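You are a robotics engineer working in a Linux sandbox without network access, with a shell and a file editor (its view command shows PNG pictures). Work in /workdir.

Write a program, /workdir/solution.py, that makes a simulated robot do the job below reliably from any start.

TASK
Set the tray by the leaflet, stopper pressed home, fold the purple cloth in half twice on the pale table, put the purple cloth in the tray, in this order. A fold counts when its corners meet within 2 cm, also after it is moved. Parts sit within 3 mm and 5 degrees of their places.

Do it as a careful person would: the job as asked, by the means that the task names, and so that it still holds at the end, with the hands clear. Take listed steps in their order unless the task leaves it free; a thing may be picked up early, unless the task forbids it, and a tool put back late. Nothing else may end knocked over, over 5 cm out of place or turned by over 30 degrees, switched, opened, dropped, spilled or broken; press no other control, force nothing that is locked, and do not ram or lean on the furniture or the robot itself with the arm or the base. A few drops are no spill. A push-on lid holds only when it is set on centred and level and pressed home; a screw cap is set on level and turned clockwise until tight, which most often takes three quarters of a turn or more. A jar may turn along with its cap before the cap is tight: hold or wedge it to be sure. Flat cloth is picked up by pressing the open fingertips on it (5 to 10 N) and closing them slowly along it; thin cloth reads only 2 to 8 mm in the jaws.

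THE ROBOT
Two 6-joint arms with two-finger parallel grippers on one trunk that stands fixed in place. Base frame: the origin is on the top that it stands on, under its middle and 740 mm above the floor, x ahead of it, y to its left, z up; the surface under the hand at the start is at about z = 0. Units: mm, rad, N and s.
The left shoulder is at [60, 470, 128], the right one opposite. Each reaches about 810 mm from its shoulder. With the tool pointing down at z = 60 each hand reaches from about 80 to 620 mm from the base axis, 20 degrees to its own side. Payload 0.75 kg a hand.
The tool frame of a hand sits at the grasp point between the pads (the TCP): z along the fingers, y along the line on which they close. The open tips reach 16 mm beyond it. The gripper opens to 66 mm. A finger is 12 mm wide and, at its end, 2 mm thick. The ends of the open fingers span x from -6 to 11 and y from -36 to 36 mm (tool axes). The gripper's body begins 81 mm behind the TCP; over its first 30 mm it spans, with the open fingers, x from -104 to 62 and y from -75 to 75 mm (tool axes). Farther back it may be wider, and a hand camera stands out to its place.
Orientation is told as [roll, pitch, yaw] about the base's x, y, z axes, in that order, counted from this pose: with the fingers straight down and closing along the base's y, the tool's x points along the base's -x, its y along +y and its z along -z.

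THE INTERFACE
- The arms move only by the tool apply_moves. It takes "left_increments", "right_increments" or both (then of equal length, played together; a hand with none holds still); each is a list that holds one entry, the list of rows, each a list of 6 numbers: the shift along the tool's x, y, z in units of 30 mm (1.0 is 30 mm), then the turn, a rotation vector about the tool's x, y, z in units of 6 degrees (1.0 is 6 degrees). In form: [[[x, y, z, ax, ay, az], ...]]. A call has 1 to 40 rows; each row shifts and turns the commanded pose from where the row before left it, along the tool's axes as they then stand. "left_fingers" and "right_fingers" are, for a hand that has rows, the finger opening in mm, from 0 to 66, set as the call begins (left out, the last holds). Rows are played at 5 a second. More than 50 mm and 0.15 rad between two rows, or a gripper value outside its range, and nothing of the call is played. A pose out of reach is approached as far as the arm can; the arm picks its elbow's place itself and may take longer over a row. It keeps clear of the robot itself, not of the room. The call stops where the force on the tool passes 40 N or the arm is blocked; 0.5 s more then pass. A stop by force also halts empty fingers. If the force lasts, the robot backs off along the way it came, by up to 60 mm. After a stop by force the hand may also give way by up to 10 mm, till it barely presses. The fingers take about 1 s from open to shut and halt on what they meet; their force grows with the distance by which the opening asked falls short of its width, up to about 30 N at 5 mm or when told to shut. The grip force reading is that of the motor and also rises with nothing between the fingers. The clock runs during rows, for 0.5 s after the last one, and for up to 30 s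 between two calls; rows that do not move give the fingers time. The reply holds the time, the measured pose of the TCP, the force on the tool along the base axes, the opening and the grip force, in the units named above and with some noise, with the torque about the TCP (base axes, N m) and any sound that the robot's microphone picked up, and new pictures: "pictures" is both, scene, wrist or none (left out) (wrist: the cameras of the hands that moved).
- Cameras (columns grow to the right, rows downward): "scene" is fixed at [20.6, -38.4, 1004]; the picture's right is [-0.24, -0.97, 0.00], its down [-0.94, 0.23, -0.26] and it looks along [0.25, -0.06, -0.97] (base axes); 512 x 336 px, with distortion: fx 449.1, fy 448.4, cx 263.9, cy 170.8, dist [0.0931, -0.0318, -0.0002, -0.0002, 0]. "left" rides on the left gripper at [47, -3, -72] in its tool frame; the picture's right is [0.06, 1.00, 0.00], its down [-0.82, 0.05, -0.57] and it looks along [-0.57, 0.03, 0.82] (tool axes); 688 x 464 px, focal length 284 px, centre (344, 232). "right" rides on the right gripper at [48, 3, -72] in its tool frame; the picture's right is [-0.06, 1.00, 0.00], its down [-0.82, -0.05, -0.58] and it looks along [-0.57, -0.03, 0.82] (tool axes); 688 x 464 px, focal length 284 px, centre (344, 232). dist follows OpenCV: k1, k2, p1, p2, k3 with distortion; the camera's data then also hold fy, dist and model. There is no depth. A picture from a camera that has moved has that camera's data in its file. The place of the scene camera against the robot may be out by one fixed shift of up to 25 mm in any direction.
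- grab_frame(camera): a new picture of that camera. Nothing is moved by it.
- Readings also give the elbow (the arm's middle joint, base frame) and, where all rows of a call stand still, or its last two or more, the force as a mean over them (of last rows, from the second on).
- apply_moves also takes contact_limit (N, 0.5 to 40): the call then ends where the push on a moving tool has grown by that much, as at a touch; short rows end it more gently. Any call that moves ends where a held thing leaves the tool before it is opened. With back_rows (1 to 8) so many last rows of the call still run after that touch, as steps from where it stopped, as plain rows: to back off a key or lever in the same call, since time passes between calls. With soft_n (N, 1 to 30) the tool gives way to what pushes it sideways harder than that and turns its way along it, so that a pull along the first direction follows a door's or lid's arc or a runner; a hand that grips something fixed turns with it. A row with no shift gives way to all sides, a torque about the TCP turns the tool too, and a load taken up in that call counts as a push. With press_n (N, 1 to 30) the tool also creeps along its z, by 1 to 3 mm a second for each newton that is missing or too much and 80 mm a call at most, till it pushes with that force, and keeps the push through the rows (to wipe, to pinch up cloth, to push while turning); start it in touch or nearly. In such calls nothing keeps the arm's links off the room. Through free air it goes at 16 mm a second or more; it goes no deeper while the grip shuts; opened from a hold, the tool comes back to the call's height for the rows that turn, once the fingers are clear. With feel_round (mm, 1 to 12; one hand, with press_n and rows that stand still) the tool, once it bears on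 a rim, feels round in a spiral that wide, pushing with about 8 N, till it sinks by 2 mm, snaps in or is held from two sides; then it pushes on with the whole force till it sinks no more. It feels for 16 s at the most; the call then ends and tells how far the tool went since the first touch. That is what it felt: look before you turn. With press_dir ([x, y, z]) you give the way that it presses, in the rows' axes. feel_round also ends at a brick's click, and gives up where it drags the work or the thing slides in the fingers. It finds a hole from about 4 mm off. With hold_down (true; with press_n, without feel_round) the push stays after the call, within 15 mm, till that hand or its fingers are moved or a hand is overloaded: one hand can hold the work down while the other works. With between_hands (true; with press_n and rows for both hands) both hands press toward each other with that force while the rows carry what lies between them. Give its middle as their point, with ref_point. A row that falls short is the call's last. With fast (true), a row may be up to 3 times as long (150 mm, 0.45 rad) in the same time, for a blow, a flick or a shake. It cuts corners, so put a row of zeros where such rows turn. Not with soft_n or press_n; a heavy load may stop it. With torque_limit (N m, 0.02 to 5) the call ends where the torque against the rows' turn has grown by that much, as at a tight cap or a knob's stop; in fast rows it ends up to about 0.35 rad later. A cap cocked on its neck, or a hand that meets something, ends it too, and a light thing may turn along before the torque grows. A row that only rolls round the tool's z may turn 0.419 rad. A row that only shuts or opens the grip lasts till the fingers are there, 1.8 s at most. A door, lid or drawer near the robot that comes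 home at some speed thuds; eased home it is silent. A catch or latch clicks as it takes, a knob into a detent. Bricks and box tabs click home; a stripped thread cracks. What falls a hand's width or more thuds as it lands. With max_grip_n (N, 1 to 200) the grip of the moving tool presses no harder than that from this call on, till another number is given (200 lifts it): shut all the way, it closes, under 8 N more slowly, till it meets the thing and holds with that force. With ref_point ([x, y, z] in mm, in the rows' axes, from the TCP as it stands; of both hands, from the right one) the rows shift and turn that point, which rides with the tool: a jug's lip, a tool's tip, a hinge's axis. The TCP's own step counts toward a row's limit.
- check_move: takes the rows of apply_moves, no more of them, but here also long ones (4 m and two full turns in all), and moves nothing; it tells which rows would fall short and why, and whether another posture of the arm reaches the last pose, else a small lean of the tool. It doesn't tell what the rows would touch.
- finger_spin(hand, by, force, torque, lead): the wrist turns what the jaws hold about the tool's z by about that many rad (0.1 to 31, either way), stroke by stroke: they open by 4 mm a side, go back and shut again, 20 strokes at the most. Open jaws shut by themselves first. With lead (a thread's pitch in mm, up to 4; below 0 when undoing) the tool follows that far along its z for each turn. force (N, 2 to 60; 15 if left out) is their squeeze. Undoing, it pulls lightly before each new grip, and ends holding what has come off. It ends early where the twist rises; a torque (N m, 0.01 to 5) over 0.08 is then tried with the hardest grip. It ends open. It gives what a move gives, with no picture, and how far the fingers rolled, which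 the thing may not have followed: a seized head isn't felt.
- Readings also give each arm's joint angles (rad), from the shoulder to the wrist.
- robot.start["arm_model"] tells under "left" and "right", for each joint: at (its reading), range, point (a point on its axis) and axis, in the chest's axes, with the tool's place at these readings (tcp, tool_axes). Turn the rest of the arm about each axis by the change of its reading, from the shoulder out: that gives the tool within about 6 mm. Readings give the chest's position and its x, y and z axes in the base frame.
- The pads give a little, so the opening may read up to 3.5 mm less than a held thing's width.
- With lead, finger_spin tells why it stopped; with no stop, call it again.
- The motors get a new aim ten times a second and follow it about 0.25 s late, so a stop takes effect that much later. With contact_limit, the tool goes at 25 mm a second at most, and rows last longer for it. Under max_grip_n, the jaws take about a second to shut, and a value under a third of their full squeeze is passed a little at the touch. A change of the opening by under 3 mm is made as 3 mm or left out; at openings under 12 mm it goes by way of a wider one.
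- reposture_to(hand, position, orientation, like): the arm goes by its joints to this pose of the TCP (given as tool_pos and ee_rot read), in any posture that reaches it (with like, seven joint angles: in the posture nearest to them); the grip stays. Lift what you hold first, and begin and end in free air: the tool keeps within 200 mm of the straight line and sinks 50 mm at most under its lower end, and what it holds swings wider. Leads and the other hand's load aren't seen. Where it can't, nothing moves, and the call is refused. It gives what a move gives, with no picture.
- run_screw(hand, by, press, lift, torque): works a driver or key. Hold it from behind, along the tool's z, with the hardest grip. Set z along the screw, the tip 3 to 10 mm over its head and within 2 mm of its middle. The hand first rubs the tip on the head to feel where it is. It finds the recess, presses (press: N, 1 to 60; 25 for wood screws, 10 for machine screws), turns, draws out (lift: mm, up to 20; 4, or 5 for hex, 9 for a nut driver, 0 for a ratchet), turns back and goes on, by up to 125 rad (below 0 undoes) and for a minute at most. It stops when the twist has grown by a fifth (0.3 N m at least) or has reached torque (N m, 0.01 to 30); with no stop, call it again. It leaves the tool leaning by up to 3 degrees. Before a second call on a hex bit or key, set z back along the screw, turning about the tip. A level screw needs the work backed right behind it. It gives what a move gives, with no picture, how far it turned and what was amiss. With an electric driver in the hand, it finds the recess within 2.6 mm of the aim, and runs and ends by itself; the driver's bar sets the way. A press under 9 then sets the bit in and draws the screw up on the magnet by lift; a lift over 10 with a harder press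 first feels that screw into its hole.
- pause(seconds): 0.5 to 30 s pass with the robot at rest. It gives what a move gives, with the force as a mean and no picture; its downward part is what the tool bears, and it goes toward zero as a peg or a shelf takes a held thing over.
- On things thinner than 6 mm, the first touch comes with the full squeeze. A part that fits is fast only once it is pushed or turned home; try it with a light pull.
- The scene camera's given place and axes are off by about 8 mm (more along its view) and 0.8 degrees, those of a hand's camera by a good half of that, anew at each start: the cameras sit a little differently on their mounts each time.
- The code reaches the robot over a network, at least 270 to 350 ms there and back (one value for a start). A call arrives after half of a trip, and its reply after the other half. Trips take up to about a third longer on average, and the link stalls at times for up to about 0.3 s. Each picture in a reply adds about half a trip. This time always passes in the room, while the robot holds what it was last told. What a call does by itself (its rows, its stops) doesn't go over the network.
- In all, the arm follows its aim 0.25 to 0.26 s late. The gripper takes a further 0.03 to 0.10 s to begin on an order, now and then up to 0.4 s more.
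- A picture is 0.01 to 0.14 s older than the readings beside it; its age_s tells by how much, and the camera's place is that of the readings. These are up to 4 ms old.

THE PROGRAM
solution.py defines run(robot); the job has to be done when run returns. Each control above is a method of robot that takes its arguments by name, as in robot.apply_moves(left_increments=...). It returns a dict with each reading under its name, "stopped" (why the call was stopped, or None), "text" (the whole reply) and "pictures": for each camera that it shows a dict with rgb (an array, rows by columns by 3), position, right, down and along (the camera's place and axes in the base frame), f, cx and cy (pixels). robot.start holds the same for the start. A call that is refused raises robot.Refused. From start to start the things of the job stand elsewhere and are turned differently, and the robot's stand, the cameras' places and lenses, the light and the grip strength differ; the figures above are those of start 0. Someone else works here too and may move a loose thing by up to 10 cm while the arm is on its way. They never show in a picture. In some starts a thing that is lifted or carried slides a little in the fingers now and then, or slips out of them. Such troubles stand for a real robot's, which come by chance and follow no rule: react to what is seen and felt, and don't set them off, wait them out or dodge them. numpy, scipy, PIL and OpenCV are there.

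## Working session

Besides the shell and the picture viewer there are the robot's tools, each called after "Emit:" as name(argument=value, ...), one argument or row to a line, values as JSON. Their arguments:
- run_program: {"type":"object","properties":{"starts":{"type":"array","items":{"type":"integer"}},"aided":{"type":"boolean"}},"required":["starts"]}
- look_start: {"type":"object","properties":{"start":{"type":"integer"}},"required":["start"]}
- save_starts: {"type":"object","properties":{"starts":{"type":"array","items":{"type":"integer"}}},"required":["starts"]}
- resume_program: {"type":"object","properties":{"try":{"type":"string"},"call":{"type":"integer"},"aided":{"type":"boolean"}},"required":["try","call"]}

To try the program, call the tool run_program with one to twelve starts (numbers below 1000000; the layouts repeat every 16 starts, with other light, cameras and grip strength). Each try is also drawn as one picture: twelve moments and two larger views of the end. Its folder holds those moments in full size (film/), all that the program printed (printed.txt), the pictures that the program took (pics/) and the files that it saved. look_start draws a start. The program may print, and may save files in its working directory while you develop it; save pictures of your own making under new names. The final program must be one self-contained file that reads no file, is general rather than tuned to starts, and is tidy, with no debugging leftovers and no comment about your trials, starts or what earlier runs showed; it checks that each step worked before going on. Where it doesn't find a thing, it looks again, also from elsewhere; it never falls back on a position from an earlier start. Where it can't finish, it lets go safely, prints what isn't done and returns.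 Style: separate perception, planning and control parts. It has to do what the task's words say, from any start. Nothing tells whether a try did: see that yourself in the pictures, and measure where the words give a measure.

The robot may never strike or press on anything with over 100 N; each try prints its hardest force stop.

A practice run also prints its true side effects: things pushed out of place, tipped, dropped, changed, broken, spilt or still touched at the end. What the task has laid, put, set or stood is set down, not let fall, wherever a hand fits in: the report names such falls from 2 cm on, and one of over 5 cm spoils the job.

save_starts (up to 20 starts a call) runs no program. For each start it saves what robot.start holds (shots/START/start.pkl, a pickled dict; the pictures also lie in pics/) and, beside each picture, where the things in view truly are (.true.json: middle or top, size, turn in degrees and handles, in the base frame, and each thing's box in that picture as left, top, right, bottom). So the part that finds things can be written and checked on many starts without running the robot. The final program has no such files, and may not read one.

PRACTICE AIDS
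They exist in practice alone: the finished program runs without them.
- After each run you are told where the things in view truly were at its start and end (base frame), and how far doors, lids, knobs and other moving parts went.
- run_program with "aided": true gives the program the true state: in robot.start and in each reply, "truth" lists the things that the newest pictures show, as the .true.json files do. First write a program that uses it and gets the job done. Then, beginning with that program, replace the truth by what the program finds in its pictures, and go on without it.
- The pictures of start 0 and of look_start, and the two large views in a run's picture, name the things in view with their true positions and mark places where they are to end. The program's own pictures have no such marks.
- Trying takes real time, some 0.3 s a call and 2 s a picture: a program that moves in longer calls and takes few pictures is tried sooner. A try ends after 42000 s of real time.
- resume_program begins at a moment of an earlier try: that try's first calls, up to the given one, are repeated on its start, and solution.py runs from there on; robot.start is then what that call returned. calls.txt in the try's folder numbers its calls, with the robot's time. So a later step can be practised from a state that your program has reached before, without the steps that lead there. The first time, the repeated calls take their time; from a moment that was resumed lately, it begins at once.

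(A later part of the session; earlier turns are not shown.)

View /workdir/v/a.png

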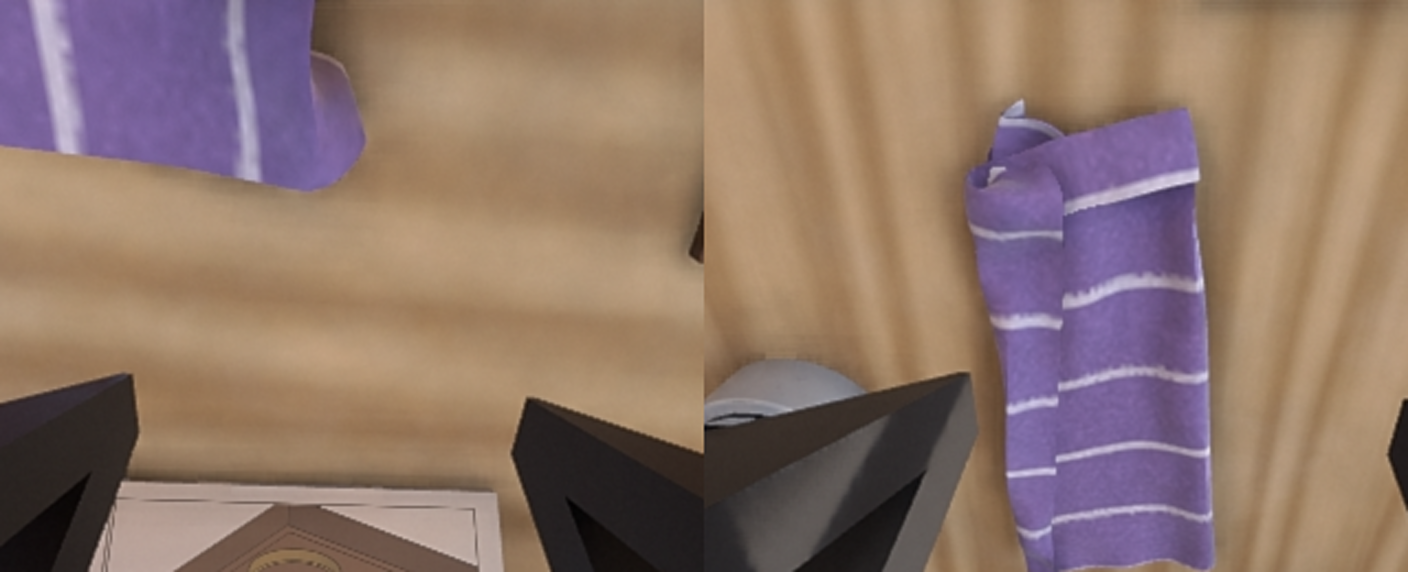

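```bash
cd /workdir && ls -la . src dev && wc -l src/*.py
```

```text
.:
total 104
drwxr-xr-x 10 agent agent  4096 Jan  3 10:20 .
drwxr-xr-x 22 root  root   4096 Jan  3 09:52 ..
drwxr-xr-x  2 agent agent  4096 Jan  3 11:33 __pycache__
-rwxr-xr-x  1 agent agent   138 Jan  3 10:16 build.sh
drwxr-xr-x  2 agent agent  4096 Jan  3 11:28 dev
-rw-r--r--  1 agent agent  1659 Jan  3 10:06 kin0.py
-rwxr-xr-x  1 agent agent    60 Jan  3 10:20 last.sh
-rw-r--r--  1 agent agent   777 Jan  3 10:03 mont.py
drwxr-xr-x  2 agent agent  4096 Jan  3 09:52 pics
drwxr-xr-x 22 agent agent  4096 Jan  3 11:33 runs
drwxr-xr-x 18 agent agent  4096 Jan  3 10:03 shots
-rw-r--r--  1 agent agent 43021 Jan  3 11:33 solution.py
drwxr-xr-x  2 agent agent  4096 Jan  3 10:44 src
drwxr-xr-x  3 agent agent  4096 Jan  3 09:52 start0
drwxr-xr-x  2 agent agent  4096 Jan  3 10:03 v

dev:
total 100
drwxr-xr-x  2 agent agent 4096 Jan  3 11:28 .
drwxr-xr-x 10 agent agent 4096 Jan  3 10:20 ..
-rw-r--r--  1 agent agent 5582 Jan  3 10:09 ba0.py
-rw-r--r--  1 agent agent 5743 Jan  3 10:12 ba1.py
-rw-r--r--  1 agent agent  826 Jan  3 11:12 c1.py
-rw-r--r--  1 agent agent  973 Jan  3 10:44 col.py
-rw-r--r--  1 agent agent 2242 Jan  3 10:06 collect.py
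-rw-r--r--  1 agent agent 1863 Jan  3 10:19 common.py
-rw-r--r--  1 agent agent 2692 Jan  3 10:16 e1.py
-rw-r--r--  1 agent agent 1080 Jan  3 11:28 e10.py
-rw-r--r--  1 agent agent 1413 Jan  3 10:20 e2.py
-rw-r--r--  1 agent agent 1295 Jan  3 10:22 e3.py
-rw-r--r--  1 agent agent  805 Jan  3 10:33 e4.py
-rw-r--r--  1 agent agent 1329 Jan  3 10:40 e5.py
-rw-r--r--  1 agent agent 1971 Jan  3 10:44 e6.py
-rw-r--r--  1 agent agent  737 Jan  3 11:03 e7.py
-rw-r--r--  1 agent agent 1197 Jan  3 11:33 e8.py
-rw-r--r--  1 agent agent 1509 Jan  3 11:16 e9.py
-rw-r--r--  1 agent agent 1895 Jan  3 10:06 k0.py
-rw-r--r--  1 agent agent 1346 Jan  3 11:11 lib.py
-rw-r--r--  1 agent agent 1822 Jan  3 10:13 t1.py
-rw-r--r--  1 agent agent 1569 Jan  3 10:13 t2.py
-rw-r--r--  1 agent agent 1552 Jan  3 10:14 t3.py

src:
total 64
drwxr-xr-x  2 agent agent  4096 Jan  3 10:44 .
drwxr-xr-x 10 agent agent  4096 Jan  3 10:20 ..
-rw-r--r--  1 agent agent  4990 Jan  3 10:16 10_geometry.py
-rw-r--r--  1 agent agent 10384 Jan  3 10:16 20_calibration.py
-rw-r--r--  1 agent agent  4141 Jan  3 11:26 30_cloth_seeing.py
-rw-r--r--  1 agent agent  9851 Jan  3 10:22 60_control.py
-rw-r--r--  1 agent agent  2673 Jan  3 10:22 85_dev.py
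-rw-r--r--  1 agent agent  9785 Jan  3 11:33 86_common.py
  151 src/10_geometry.py
  216 src/20_calibration.py
   82 src/30_cloth_seeing.py
  204 src/60_control.py
   47 src/85_dev.py
  146 src/86_common.py
  846 total
```

```bash
cd /workdir && cat src/10_geometry.py src/20_calibration.py
```

```text
import itertools
from dataclasses import dataclass

import cv2
import numpy as np
from scipy import ndimage
from scipy.optimize import least_squares
from scipy.spatial.transform import Rotation

HANDS = ("left", "right")
UP = np.array([0.0, 0.0, 1.0])
TOOL_DOWN = np.diag([-1.0, 1.0, -1.0])


class Unfinished(Exception):
    """A step could not be done, even after looking and trying again."""


# =============================================================================
# Geometry and kinematics
# =============================================================================

def unit(v):
    v = np.asarray(v, float)
    return v / np.maximum(np.linalg.norm(v, axis=-1, keepdims=True), 1e-9)


def dist(a, b):
    return float(np.linalg.norm(np.subtract(a, b)))


def at(xy, z):
    return np.array([xy[0], xy[1], z], float)


def heading(v):
    return float(np.arctan2(v[1], v[0]))


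def along(angle):
    return np.array([np.cos(angle), np.sin(angle)])


def wrap(angle, period=2 * np.pi):
    return (angle + period / 2) % period - period / 2


def turn(vector):
    return cv2.Rodrigues(np.asarray(vector, float))[0]


def turn_vector(matrix):
    return Rotation.from_matrix(matrix).as_rotvec()


def skew(v):
    half = np.zeros(v.shape[:-1] + (3, 3))
    half[..., 0, 1], half[..., 0, 2], half[..., 1, 2] = -v[..., 2], v[..., 1], -v[..., 0]
    return half - np.swapaxes(half, -1, -2)


def hand_axes(yaw, lean=0.0, toward=None):
    """Tool axes with the fingers down, their tips swung by `lean` toward a heading."""
    toward = yaw if toward is None else toward
    return turn(lean * at(along(toward - np.pi / 2), 0)) @ turn(yaw * UP) @ TOOL_DOWN


@dataclass
class Pose:
    p: np.ndarray
    R: np.ndarray

    def __matmul__(self, other):
        return Pose(self.p + self.R @ other.p, self.R @ other.R)

    def inverse(self):
        return Pose(-self.R.T @ self.p, self.R.T)

    def apply(self, points):
        return np.asarray(points, float) @ self.R.T + self.p

    def shifted(self, offset):
        return Pose(self.p + offset, self.R)

    @property
    def yaw(self):
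        return heading(self.R[:, 1]) - np.pi / 2


class Chain:
    """Kinematics of one arm, built from the robot's own description of it."""

    JOINTS = [0, 1, 3, 4, 5, 6]

    def __init__(self, model, chest):
        readings = np.array(model["at"])[self.JOINTS]
        axes = unit(np.array(model["axis"])[self.JOINTS])
        points = np.array(model["point"])[self.JOINTS] + chest
        frame, self.axes, self.points = Pose(np.zeros(3), np.eye(3)), [], []
        for reading, axis, point in zip(readings, axes, points):
            self.axes.append(np.round(frame.R @ axis))
            self.points.append(frame.apply(point))
            frame = frame @ self._hinge(axis, point, -reading)
        self.tcp = frame.apply(np.array(model["tcp"]) + chest)
        self.signs = np.sum(self.axes, axis=1)
        self.limits = np.array(model["range"])[self.JOINTS]
        self.shoulder = self.points[1]

    @staticmethod
    def _hinge(axis, point, angle):
        rotation = turn(axis * angle)
        return Pose(point - rotation @ point, rotation)

    def links(self, q):
        """The tool's pose, and the axis and a point of each joint."""
        frame, axes, points = Pose(np.zeros(3), np.eye(3)), [], []
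        for angle, axis, point in zip(q, self.axes, self.points):
            axes.append(frame.R @ axis)
            points.append(frame.apply(point))
            frame = frame @ self._hinge(axis, point, angle)
        return Pose(frame.apply(self.tcp), frame.R), np.array(axes), np.array(points)

    def forward(self, q):
        return self.links(q)[0]

    def inverse(self, pose):
        """Joint angles with the elbow up, or None if the arm is too short."""
        shoulder, elbow, wrist = self.points[1], self.points[2], self.points[4]
        goal = pose.p - pose.R[:, 2] * (self.tcp[2] - wrist[2]) - shoulder
        upper, fore = elbow - shoulder, wrist - elbow
        a, b = np.linalg.norm(upper), np.linalg.norm(fore)
        cosine = (goal @ goal - a * a - b * b) / (2 * a * b)
        if abs(cosine) > 1:
            return None
        bend, kink = np.arccos(cosine), np.arctan2(upper[0], upper[2])
        swing = heading(goal)
        pitch = (np.arctan2(np.hypot(*goal[:2]), goal[2]) - kink
                 - np.arctan2(b * np.sin(bend), a + b * cosine))
        rest = (turn(swing * UP) @ turn([0, pitch + bend + kink, 0])).T @ pose.R
        return self.signs * [swing, pitch, bend + kink, np.arctan2(rest[1, 2], rest[0, 2]),
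                             np.arccos(np.clip(rest[2, 2], -1, 1)),
                             np.arctan2(rest[2, 1], -rest[2, 0])]

    def margin(self, q):
        """How far a posture is from joint limits and singularities, in rad."""
        if q is None:
            return -1.0
        return min((q - self.limits[:, 0]).min(), (self.limits[:, 1] - q).min(),
                   q[2] - 0.36, q[4] - 0.2)


# =============================================================================
# Perception: pictures and self-calibration
# =============================================================================

TIP = 16.0              # the finger tips reach this far beyond the TCP
FULL_OPEN = 66.0


@dataclass
class View:
    """A hand camera's picture with the calibrated poses of camera and tool."""
    hand: str
    rgb: np.ndarray
    f: float
    centre: np.ndarray
    camera: Pose
    tool: Pose
    q: np.ndarray
    opening: float

    def project(self, points):
        local = self.camera.inverse().apply(points)
        return local[..., :2] / np.maximum(local[..., 2:], 1e-3) * self.f + self.centre

    def rays(self, pixels):
        flat = (np.asarray(pixels, float) - self.centre) / self.f
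        return unit(np.concatenate([flat, np.ones_like(flat[..., :1])], -1) @ self.camera.R.T)

    def on_level(self, pixels, z):
        rays = self.rays(pixels)
        return self.camera.p + rays * (z - self.camera.p[2]) / np.minimum(rays[..., 2:], -1e-3)

    def clear_of_fingers(self):
        """Mask of the pixels that the hand's own fingers do not cover."""
        mask = np.ones(self.rgb.shape[:2], np.uint8)
        half = self.opening / 2
        outline = np.array([(11, -2, 17), (-4, -2, 18), (-36, -3, -60), (-36, 70, -60),
                            (17, 70, -33), (17, 30, -29)], float)
        for side in (-1, 1):
            points = (outline + (0, half, 0)) * (1, side, 1)
            cv2.fillPoly(mask, [self.project(self.tool.apply(points)).astype(np.int32)], 0)
        return mask > 0


def nearest_to_rays(origins, rays, groups, count):
    """For each group of rays, the point that is closest to all of them."""
    across = np.eye(3) - rays[:, :, None] * rays[:, None, :]
    normal, rhs = np.tile(1e-6 * np.eye(3), (count, 1, 1)), np.zeros((count, 3))
    np.add.at(normal, groups, across)
    np.add.at(rhs, groups, np.einsum("nij,nj->ni", across, origins))
    return np.linalg.solve(normal, rhs[..., None])[..., 0]


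def find_features(view):
    grey = cv2.cvtColor(view.rgb, cv2.COLOR_RGB2GRAY)
    grey = (255 * (grey / 255.0) ** 0.6).astype(np.uint8)
    sift = cv2.SIFT_create(1500, 3, 0.012, 12, 1.6, True)
    points, codes = sift.detectAndCompute(grey, view.clear_of_fingers().astype(np.uint8))
    if codes is None:
        return np.zeros((0, 2)), np.zeros(0), np.zeros((0, 128), np.float32)
    return (np.array([k.pt for k in points]), np.array([k.size for k in points]),
            np.sqrt(codes / codes.sum(1, keepdims=True)))


def match_features(view_a, features_a, view_b, features_b):
    """Index pairs of the features that two views share."""
    (pixels_a, _, codes_a), (pixels_b, _, codes_b) = features_a, features_b
    if min(len(codes_a), len(codes_b)) < 10:
        return []
    gaps = np.sqrt(np.maximum(2 - 2 * codes_a @ codes_b.T, 0))
    i, j = np.arange(len(gaps)), gaps.argmin(1)
    best, second = np.partition(gaps, 1, axis=1)[:, :2].T
    baseline = unit(view_b.camera.p - view_a.camera.p)
    coplanar = np.abs(np.cross(view_a.rays(pixels_a), view_b.rays(pixels_b[j])) @ baseline) < 0.15
    keep = (gaps.argmin(0)[j] == i) & (best < 0.78 * second) & (best < 0.5) & coplanar
    i, j = i[keep], j[keep]
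    if len(i) < 10:
        return []
    _, inliers = cv2.findEssentialMat((pixels_a[i] - view_a.centre) / view_a.f,
                                      (pixels_b[j] - view_b.centre) / view_b.f,
                                      np.eye(3), cv2.RANSAC, 0.999, 1.2 / view_a.f)
    if inliers is None or inliers.sum() < 10:
        return []
    return np.c_[i, j][inliers.ravel() > 0]


def feature_tracks(views):
    """Sightings of scene points seen in three or more views: view, point, pixel, noise."""
    features = [find_features(view) for view in views]
    parent = {}

    def root(node):
        while parent.setdefault(node, node) != node:
            node = parent[node]
        return node

    for a, b in itertools.combinations(range(len(views)), 2):
        for i, j in match_features(views[a], features[a], views[b], features[b]):
            parent[root((a, i))] = root((b, j))
    tracks = {}
    for node in list(parent):
        tracks.setdefault(root(node), []).append(node)
    rows, count = [], 0
    for track in tracks.values():
        seen_in = [a for a, _ in track]
        track = [(a, i) for a, i in track if seen_in.count(a) == 1]
        if len(track) >= 3:
            rows += [(a, count, *features[a][0][i], features[a][1][i]) for a, i in track]
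            count += 1
    rows = np.array(rows).reshape(-1, 5)
    return (rows[:, 0].astype(int), rows[:, 1].astype(int), rows[:, 2:4],
            np.hypot(0.4, 0.07 * rows[:, 4]))


class Calibration:
    """Bundle adjustment of both arms' joint offsets and camera mounts.

    Per hand the unknowns are six joint offsets, then the camera's shift and turn in tool axes;
    each view has a small pose error of its own besides.
    """

    HAND_SPREAD = [0.03, 0.015, 0.015, 0.06, 0.03, 0.03, 4, 4, 4, 0.008, 0.008, 0.008]
    VIEW_SPREAD = [0.3, 0.3, 0.3, 0.001, 0.001, 0.001]

    def __init__(self, views, chains, mounts):
        self.views, self.chains, self.mounts = views, chains, mounts
        self.view_of, self.point_of, self.pixels, self.noise = feature_tracks(views)
        self.weights = 1 / np.array(self.HAND_SPREAD * 2 + self.VIEW_SPREAD * len(views)) ** 2
        self.unknowns = np.zeros(len(self.weights))
        self.points = self.errors = self.doubt = None

    def result(self, hand):
        """The joint offsets of an arm and its camera's pose on the tool."""
        own = self.unknowns[12 * HANDS.index(hand):][:12]
        mount = self.mounts[hand]
        return own[:6].copy(), Pose(mount.p + own[6:9], turn(own[9:]) @ mount.R)

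    def _cameras(self):
        """Each view's camera, and how its shift and turn depend on the unknowns."""
        places, axes, slope = [], [], np.zeros((6 * len(self.views), len(self.unknowns)))
        for k, view in enumerate(self.views):
            offsets, mount = self.result(view.hand)
            tool, joint_axes, joint_points = self.chains[view.hand].links(view.q + offsets)
            camera, own = tool @ mount, slice(24 + 6 * k, 30 + 6 * k)
            places.append(camera.p + self.unknowns[own][:3])
            axes.append(turn(self.unknowns[own][3:]) @ camera.R)
            block = slope[6 * k:6 * k + 6, 12 * HANDS.index(view.hand):]
            block[:3, :6] = np.cross(joint_axes, camera.p - joint_points).T
            block[3:, :6] = joint_axes.T
            block[:3, 6:9] = block[3:, 9:12] = tool.R
            slope[6 * k:6 * k + 6, own] = np.eye(6)
        return np.array(places), np.array(axes), slope

    def _step(self, tolerance):
        """One robust Gauss-Newton step, with the scene points eliminated."""
        places, axes, slope = self._cameras()
        v, p, n, m = self.view_of, self.point_of, len(self.views), len(self.points)
        f = np.array([view.f for view in self.views])[v, None]
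        centre = np.array([view.centre for view in self.views])[v]
        reach = self.points[p] - places[v]
        local = np.einsum("nji,nj->ni", axes[v], reach)
        depth = np.maximum(local[:, 2:], 20)
        error = (local[:, :2] / depth * f + centre - self.pixels) / self.noise[:, None]
        self.errors = np.linalg.norm(error, axis=1)
        trust = (local[:, 2] > 20) / np.sqrt(1 + (self.errors / tolerance) ** 2)
        lens = np.concatenate([np.tile(np.eye(2), (len(v), 1, 1)),
                               -(local[:, :2] / depth)[:, :, None]], 2) * (f / depth)[:, :, None]
        by_point = lens @ np.swapaxes(axes[v], 1, 2) * (trust / self.noise)[:, None, None]
        by_camera = np.concatenate([-by_point, by_point @ skew(reach)], 2)
        error = error * trust[:, None]

        point_normal, point_pull = np.tile(1e-4 * np.eye(3), (m, 1, 1)), np.zeros((m, 3))
        np.add.at(point_normal, p, np.swapaxes(by_point, 1, 2) @ by_point)
        np.add.at(point_pull, p, np.einsum("nij,ni->nj", by_point, error))
        camera_normal, camera_pull = np.zeros((n, 6, n, 6)), np.zeros((n, 6))
        np.add.at(camera_normal, (v, slice(None), v), np.swapaxes(by_camera, 1, 2) @ by_camera)
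        np.add.at(camera_pull, v, np.einsum("nij,ni->nj", by_camera, error))
        link = np.zeros((m, n, 6, 3))
        link[p, v] = np.swapaxes(by_camera, 1, 2) @ by_point
        link, inverse = link.reshape(m, 6 * n, 3), np.linalg.inv(point_normal)
        scaled = (link @ inverse).transpose(1, 0, 2).reshape(6 * n, -1)
        link = link.transpose(1, 0, 2).reshape(6 * n, -1)

        normal = slope.T @ (camera_normal.reshape(6 * n, -1) - scaled @ link.T) @ slope
        normal += np.diag(self.weights)
        pull = slope.T @ (camera_pull.ravel() - scaled @ point_pull.ravel())
        step = -np.linalg.solve(normal, pull + self.weights * self.unknowns)
        self.unknowns += step
        self.points -= np.einsum("nij,nj->ni", inverse,
                                 point_pull + (slope @ step @ link).reshape(m, 3))
        self.doubt = np.sqrt(np.diag(np.linalg.inv(normal))[:24]).reshape(2, 12)

    def _keep(self, good):
        good &= np.bincount(self.point_of[good], minlength=len(self.points))[self.point_of] >= 3
        kept, self.point_of = np.unique(self.point_of[good], return_inverse=True)
        self.view_of, self.pixels, self.noise = (self.view_of[good], self.pixels[good],
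                                                 self.noise[good])
        self.points = self.points[kept]

    def solve(self):
        """Returns whether the pictures fix both arms well enough."""
        if len(self.view_of) < 300:
            return False
        places, axes, _ = self._cameras()
        rays = np.array([axes[k] @ np.append((pixel - self.views[k].centre) / self.views[k].f, 1)
                         for k, pixel in zip(self.view_of, self.pixels)])
        self.points = nearest_to_rays(places[self.view_of], unit(rays), self.point_of,
                                      self.point_of.max() + 1)
        for k in range(20):
            self._step(max(1.5, 30 * 0.75 ** k))
        self._keep(self.errors < 3.5)
        for _ in range(6):
            self._step(1.5)
        return bool(self.doubt[:, 3].max() < 0.005 and self.doubt[:, 6:9].max() < 2.0)
```

```bash
cd /workdir && cat src/30_cloth_seeing.py src/60_control.py
```

```text
# =============================================================================
# Perception: the cloth
# =============================================================================

def tints(rgb):
    """Log ratios of red and of blue to green, and the brightness, for each pixel."""
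    smooth = cv2.GaussianBlur(rgb.astype(np.float32), (0, 0), 0.7) + 4
    red, green, blue = np.moveaxis(smooth, -1, 0)
    return np.log(red / green), np.log(blue / green), smooth.max(-1)


def grown(mask, radius):
    return ndimage.distance_transform_edt(~mask) <= radius if mask.any() else mask


def cloth_pixels(view):
    """Masks of the purple cloth with its white stripes, and of bare wood."""
    red, blue, light = tints(view.rgb)
    clear = view.clear_of_fingers()
    purple = ndimage.binary_opening((blue > 0.24) & (red > -0.12) & (light > 45) & clear,
                                    iterations=2)
    cloth = grown(purple, 12) & (blue > 0.0) & (red > -0.15) & clear
    cloth = ndimage.binary_propagation(purple, mask=ndimage.binary_opening(cloth))
    return cloth, clear & ~cloth & (blue < -0.04) & (red > 0.04) & (light > 50)


class TopView:
    """The cloth's outline on the table at one pixel per mm, carved from several views."""

    CORNER, SIZE = np.array([0.0, -520.0]), (600, 940)

    def __init__(self, views, level=1.5):
        grid = np.stack([*np.meshgrid(*map(np.arange, self.SIZE), indexing="ij")], -1) + self.CORNER
        grid = np.concatenate([grid, np.full(self.SIZE + (1,), level)], -1)
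        cloth, bare = np.zeros(self.SIZE, np.float32), np.zeros(self.SIZE, np.float32)
        self.rgb, sharpest = np.zeros(self.SIZE + (3,), np.uint8), np.zeros(self.SIZE)
        for view in views:
            pixels = view.project(grid).astype(np.float32)
            masks = np.dstack([*cloth_pixels(view), view.clear_of_fingers()]).astype(np.float32)
            masks = cv2.remap(masks, pixels, None, cv2.INTER_LINEAR)
            weight = (view.camera.p[2] / np.sum((grid - view.camera.p) ** 2, -1) * 300) ** 2
            cloth += weight * masks[..., 0]
            bare += weight * masks[..., 1]
            better = weight * (masks[..., 2] > 0.99) > sharpest
            self.rgb[better] = cv2.remap(view.rgb, pixels, None, cv2.INTER_LINEAR)[better]
            sharpest[better] = weight[better]
        self.bare = bare > 0.6 * cloth + 1e-3
        self.cloth = self._largest(ndimage.binary_opening((cloth > 0.01) & ~self.bare))
        self.depth = ndimage.distance_transform_edt(self.cloth)
        contours = cv2.findContours(self.cloth.astype(np.uint8), cv2.RETR_EXTERNAL,
                                    cv2.CHAIN_APPROX_NONE)[0]
        self.outline = (max(contours, key=len)[:, 0, ::-1] + self.CORNER if contours
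                        else np.zeros((0, 2)))

    @staticmethod
    def _largest(mask):
        labels, count = ndimage.label(mask)
        if not count:
            return mask
        return ndimage.binary_fill_holes(labels == np.argmax(np.bincount(labels.ravel())[1:]) + 1)

    def sample(self, image, points):
        return ndimage.map_coordinates(image, (np.asarray(points, float) - self.CORNER).T, order=1)

    def tip(self, direction):
        """The outline's farthest point in a direction."""
        reach = self.outline @ unit(direction)
        return self.outline[reach > reach.max() - 1.0].mean(0)

    def inward(self, point, radius=40):
        """The heading from a point of the outline into the cloth."""
        spots = np.argwhere(self.cloth) + self.CORNER - point
        return heading(spots[np.linalg.norm(spots, axis=1) < radius].mean(0))

    def pinch_spot(self, target, yaw, span, margin=5.0):
        """The place nearest to `target` where both open finger tips bear on cloth, or None."""
        offsets = np.mgrid[-50:51, -50:51].reshape(2, -1).T
        spots = target + offsets[np.argsort(np.linalg.norm(offsets, axis=1))]
        for aside in (-1, 0, 1):
            foot = aside * (span / 2 + 1) * along(yaw + np.pi / 2)
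            spots = spots[self.sample(self.depth, spots + foot) >= margin]
        return spots[0] if len(spots) else None
# =============================================================================
# Control: the two arms
# =============================================================================

class Arm:
    """One arm: its calibration, its latest readings and the pose it is commanded to."""

    def __init__(self, name, start):
        self.name = name
        self.chain = Chain(start["arm_model"][name], np.array(start["chest position"]))
        self.offsets = np.zeros(6)
        self.read(start)
        picture = start["pictures"][name]
        axes = Rotation.from_matrix(np.c_[picture["right"], picture["down"], picture["along"]])
        self.nominal_mount = self.pose.inverse() @ Pose(np.array(picture["position"], float),
                                                        axes.as_matrix())
        self.mount = self.nominal_mount
        self.drag = np.zeros(6)
        self.command = self.command_for(self.q, self.drag)
        self.goal = self.pose

    def read(self, reply):
        axes = Rotation.from_euler("xyz", reply[self.name + "_ee_rot"]).as_matrix() @ TOOL_DOWN
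        q = self.chain.inverse(Pose(np.array(reply[self.name + "_tool_pos"], float), axes))
        told = np.array(reply[self.name + "_joint angles"])[Chain.JOINTS]
        self.q = q if q is not None and np.abs(q - told).max() < 0.02 else told
        self.opening = reply[self.name + "_opening"]
        self.grip = reply[self.name + "_finger_force"]
        self.force = np.array(reply.get(self.name + "_mean force",
                                        reply[self.name + "_wrist_force"]))

    @property
    def pose(self):
        return self.chain.forward(self.q + self.offsets)

    def joints_for(self, pose):
        q = self.chain.inverse(pose)
        return None if q is None else q - self.offsets

    def margin(self, pose):
        """How far a pose is from the arm's limits and from swinging the elbow back, in rad."""
        q = self.joints_for(pose)
        if q is None:
            return -1.0
        elbow = self.chain.links(q)[2][2] - self.chain.shoulder
        outside = elbow[1] * np.sign(self.chain.shoulder[1])
        return min(self.chain.margin(q), (70 - outside) / 300, (elbow[0] + 170) / 300)

    def bearing(self, point):
        """The heading from the shoulder to a point."""
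        return heading(np.asarray(point)[:2] - self.chain.shoulder[:2])

    def lag(self, q):
        """How far the joints trail their command: by the arm's weight, and by friction."""
        _, axes, points = self.chain.links(q)
        outward = np.cross(axes[1], UP)
        upper, fore = (points[2] - points[1]) @ outward, (points[4] - points[2]) @ outward
        load = (2.2 * upper + 1.3 * fore) / 1000
        return (np.array([0, -22 * load, -0.02 * fore, 0, 0, 0]) / 1000,
                np.array([2.3, 8.7 + 11 * abs(load), 7.5, 2.5, 3.3, 3.5]) / 1000)

    def command_for(self, q, drag):
        sag, friction = self.lag(q)
        return q + sag + drag * friction

    def commands_for(self, poses):
        """Joint commands along a path, each leading by the friction that it has to overcome."""
        commands, drag, last = [], self.drag.copy(), self.q.copy()
        for pose in poses:
            q = self.joints_for(pose)
            if self.margin(pose) < 0.015:
                raise Unfinished(f"the {self.name} hand cannot reach {np.round(pose.p)}")
            moves = np.abs(q - last) > 0.0007
            drag[moves], last[moves] = np.sign(q - last)[moves], q[moves]
            commands.append(self.command_for(q, drag))
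        return commands

    def rows_for(self, commands):
        rows, last = [], self.chain.forward(self.command)
        for command in commands:
            pose = self.chain.forward(command)
            step = last.inverse() @ pose
            rows.append([*map(float, step.p / 30), *map(float, turn_vector(step.R) / np.radians(6))])
            last = pose
        return rows

    def rebase(self, before, played):
        """After a free move, works out from the readings where in its dead band each joint is."""
        if played:
            change = played[-1] - played[max(len(played) - 3, 0)] if len(played) > 2 else 0 * before
            moved = self.q - before
            sliding = (np.abs(moved) > 0.0015) & (change * moved >= 0)
            sag, friction = self.lag(self.q)
            lag = (played[-1] - self.q - sag) / friction
            self.drag = np.where(sliding, np.sign(moved), np.clip(lag, -1, 1))
        else:
            self.drag = np.zeros(6)
        self.command = self.command_for(self.q, self.drag)

    def view(self, picture, q=None):
        q = self.q if q is None else q
        tool = self.chain.forward(q + self.offsets)
        centre = np.array([picture["cx"], picture["cy"]]) - 0.5
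        return View(self.name, picture["rgb"], picture["f"], centre, tool @ self.mount, tool, q,
                    self.opening)


class Rig:
    """Moves the arms along paths of true tool poses and takes their pictures."""

    MAX_ROWS = 40

    def __init__(self, robot):
        self.robot = robot
        self.arms = {hand: Arm(hand, robot.start) for hand in HANDS}
        self.reply = robot.start

    def _between(self, arm, a, b, share):
        """A pose on the straight line from a to b; the hand turns the way its wrist allows."""
        roll = 0.0
        qa, qb = arm.joints_for(a), arm.joints_for(b)
        if qa is not None and qb is not None:
            roll = (qb - qa)[5] * arm.chain.signs[5] - (qb - qa)[0] * arm.chain.signs[0]
        swing = turn_vector(b.R @ turn(-roll * UP) @ a.R.T)
        pose = Pose(a.p + share * (b.p - a.p), turn(share * swing) @ a.R @ turn(share * roll * UP))
        return pose, abs(roll) + np.linalg.norm(swing)

    def _sample(self, paths, step):
        """Cuts the hands' paths into rows that are played together."""
        poses = {hand: [] for hand in paths}
        last = {hand: self.arms[hand].pose for hand in paths}
        for k in range(max(map(len, paths.values()))):
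            goals = {hand: path[min(k, len(path) - 1)] for hand, path in paths.items()}
            count = int(np.ceil(max(
                max(dist(last[hand].p, goal.p) / step,
                    self._between(self.arms[hand], last[hand], goal, 1)[1] / 0.125, 0.1)
                for hand, goal in goals.items())))
            for hand, goal in goals.items():
                poses[hand] += [self._between(self.arms[hand], last[hand], goal, (i + 1) / count)[0]
                                for i in range(count)]
            last = goals
        return poses

    def _within_row_limits(self, commands):
        """Splits the rows that the allowance for friction has made too long."""
        result = {hand: [self.arms[hand].command] for hand in commands}
        for row in zip(*commands.values()):
            parts = 1
            for hand, command in zip(commands, row):
                chain = self.arms[hand].chain
                step = chain.forward(result[hand][-1]).inverse() @ chain.forward(command)
                size = max(np.linalg.norm(step.p) / 48, np.linalg.norm(turn_vector(step.R)) / 0.145)
                parts = max(parts, int(np.ceil(size)))
            for hand, command in zip(commands, row):
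                result[hand] += list(np.linspace(result[hand][-1], command, parts + 1)[1:])
        return {hand: list_[1:] for hand, list_ in result.items()}

    def _send(self, rows, fingers=None, **options):
        for hand in rows:
            options[hand + "_increments"] = [rows[hand]]
            if fingers and hand in fingers:
                options[hand + "_fingers"] = float(fingers[hand])
        self.reply = self.robot.apply_moves(**options)
        for arm in self.arms.values():
            arm.read(self.reply)
        return self.reply["stopped"] or ("out of reach" if "out of reach" in self.reply["text"]
                                         else None)

    def move(self, paths, step=35.0, rest=1, touching=False, fingers=None, **options):
        """Plays a path (a pose or a list of poses) per hand. Returns why it stopped, or None."""
        paths = {hand: path if isinstance(path, list) else [path] for hand, path in paths.items()}
        commands = {hand: self.arms[hand].commands_for(poses)
                    for hand, poses in self._sample(paths, step).items()}
        commands = {hand: list_ + list_[-1:] * rest
                    for hand, list_ in self._within_row_limits(commands).items()}
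        for first in range(0, len(next(iter(commands.values()))), self.MAX_ROWS):
            part = {hand: list_[first:first + self.MAX_ROWS] for hand, list_ in commands.items()}
            before = {hand: self.arms[hand].q for hand in part}
            stop = self._send({hand: self.arms[hand].rows_for(part[hand]) for hand in part},
                              fingers, **options)
            for hand in part:
                arm = self.arms[hand]
                arm.goal, arm.command = paths[hand][-1], part[hand][-1]
                if stop or not touching:
                    arm.rebase(before[hand], None if stop else part[hand][:len(part[hand]) - rest])
            if stop:
                return stop
        return None

    def settle(self, goals, tolerance=0.8, tries=4):
        """Nudges the hands until they are where they should be."""
        for _ in range(tries):
            off = {hand: goal for hand, goal in goals.items()
                   if dist(self.arms[hand].pose.p, goal.p) > tolerance}
            if not off or self.move(off):
                return

    def fingers(self, openings, rows=3, **options):
        return self._send({hand: [[0.0] * 6] * rows for hand in openings}, openings, **options)

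    def look(self, hand):
        return self.arms[hand].view(self.robot.grab_frame(camera=hand)["pictures"][hand])
```

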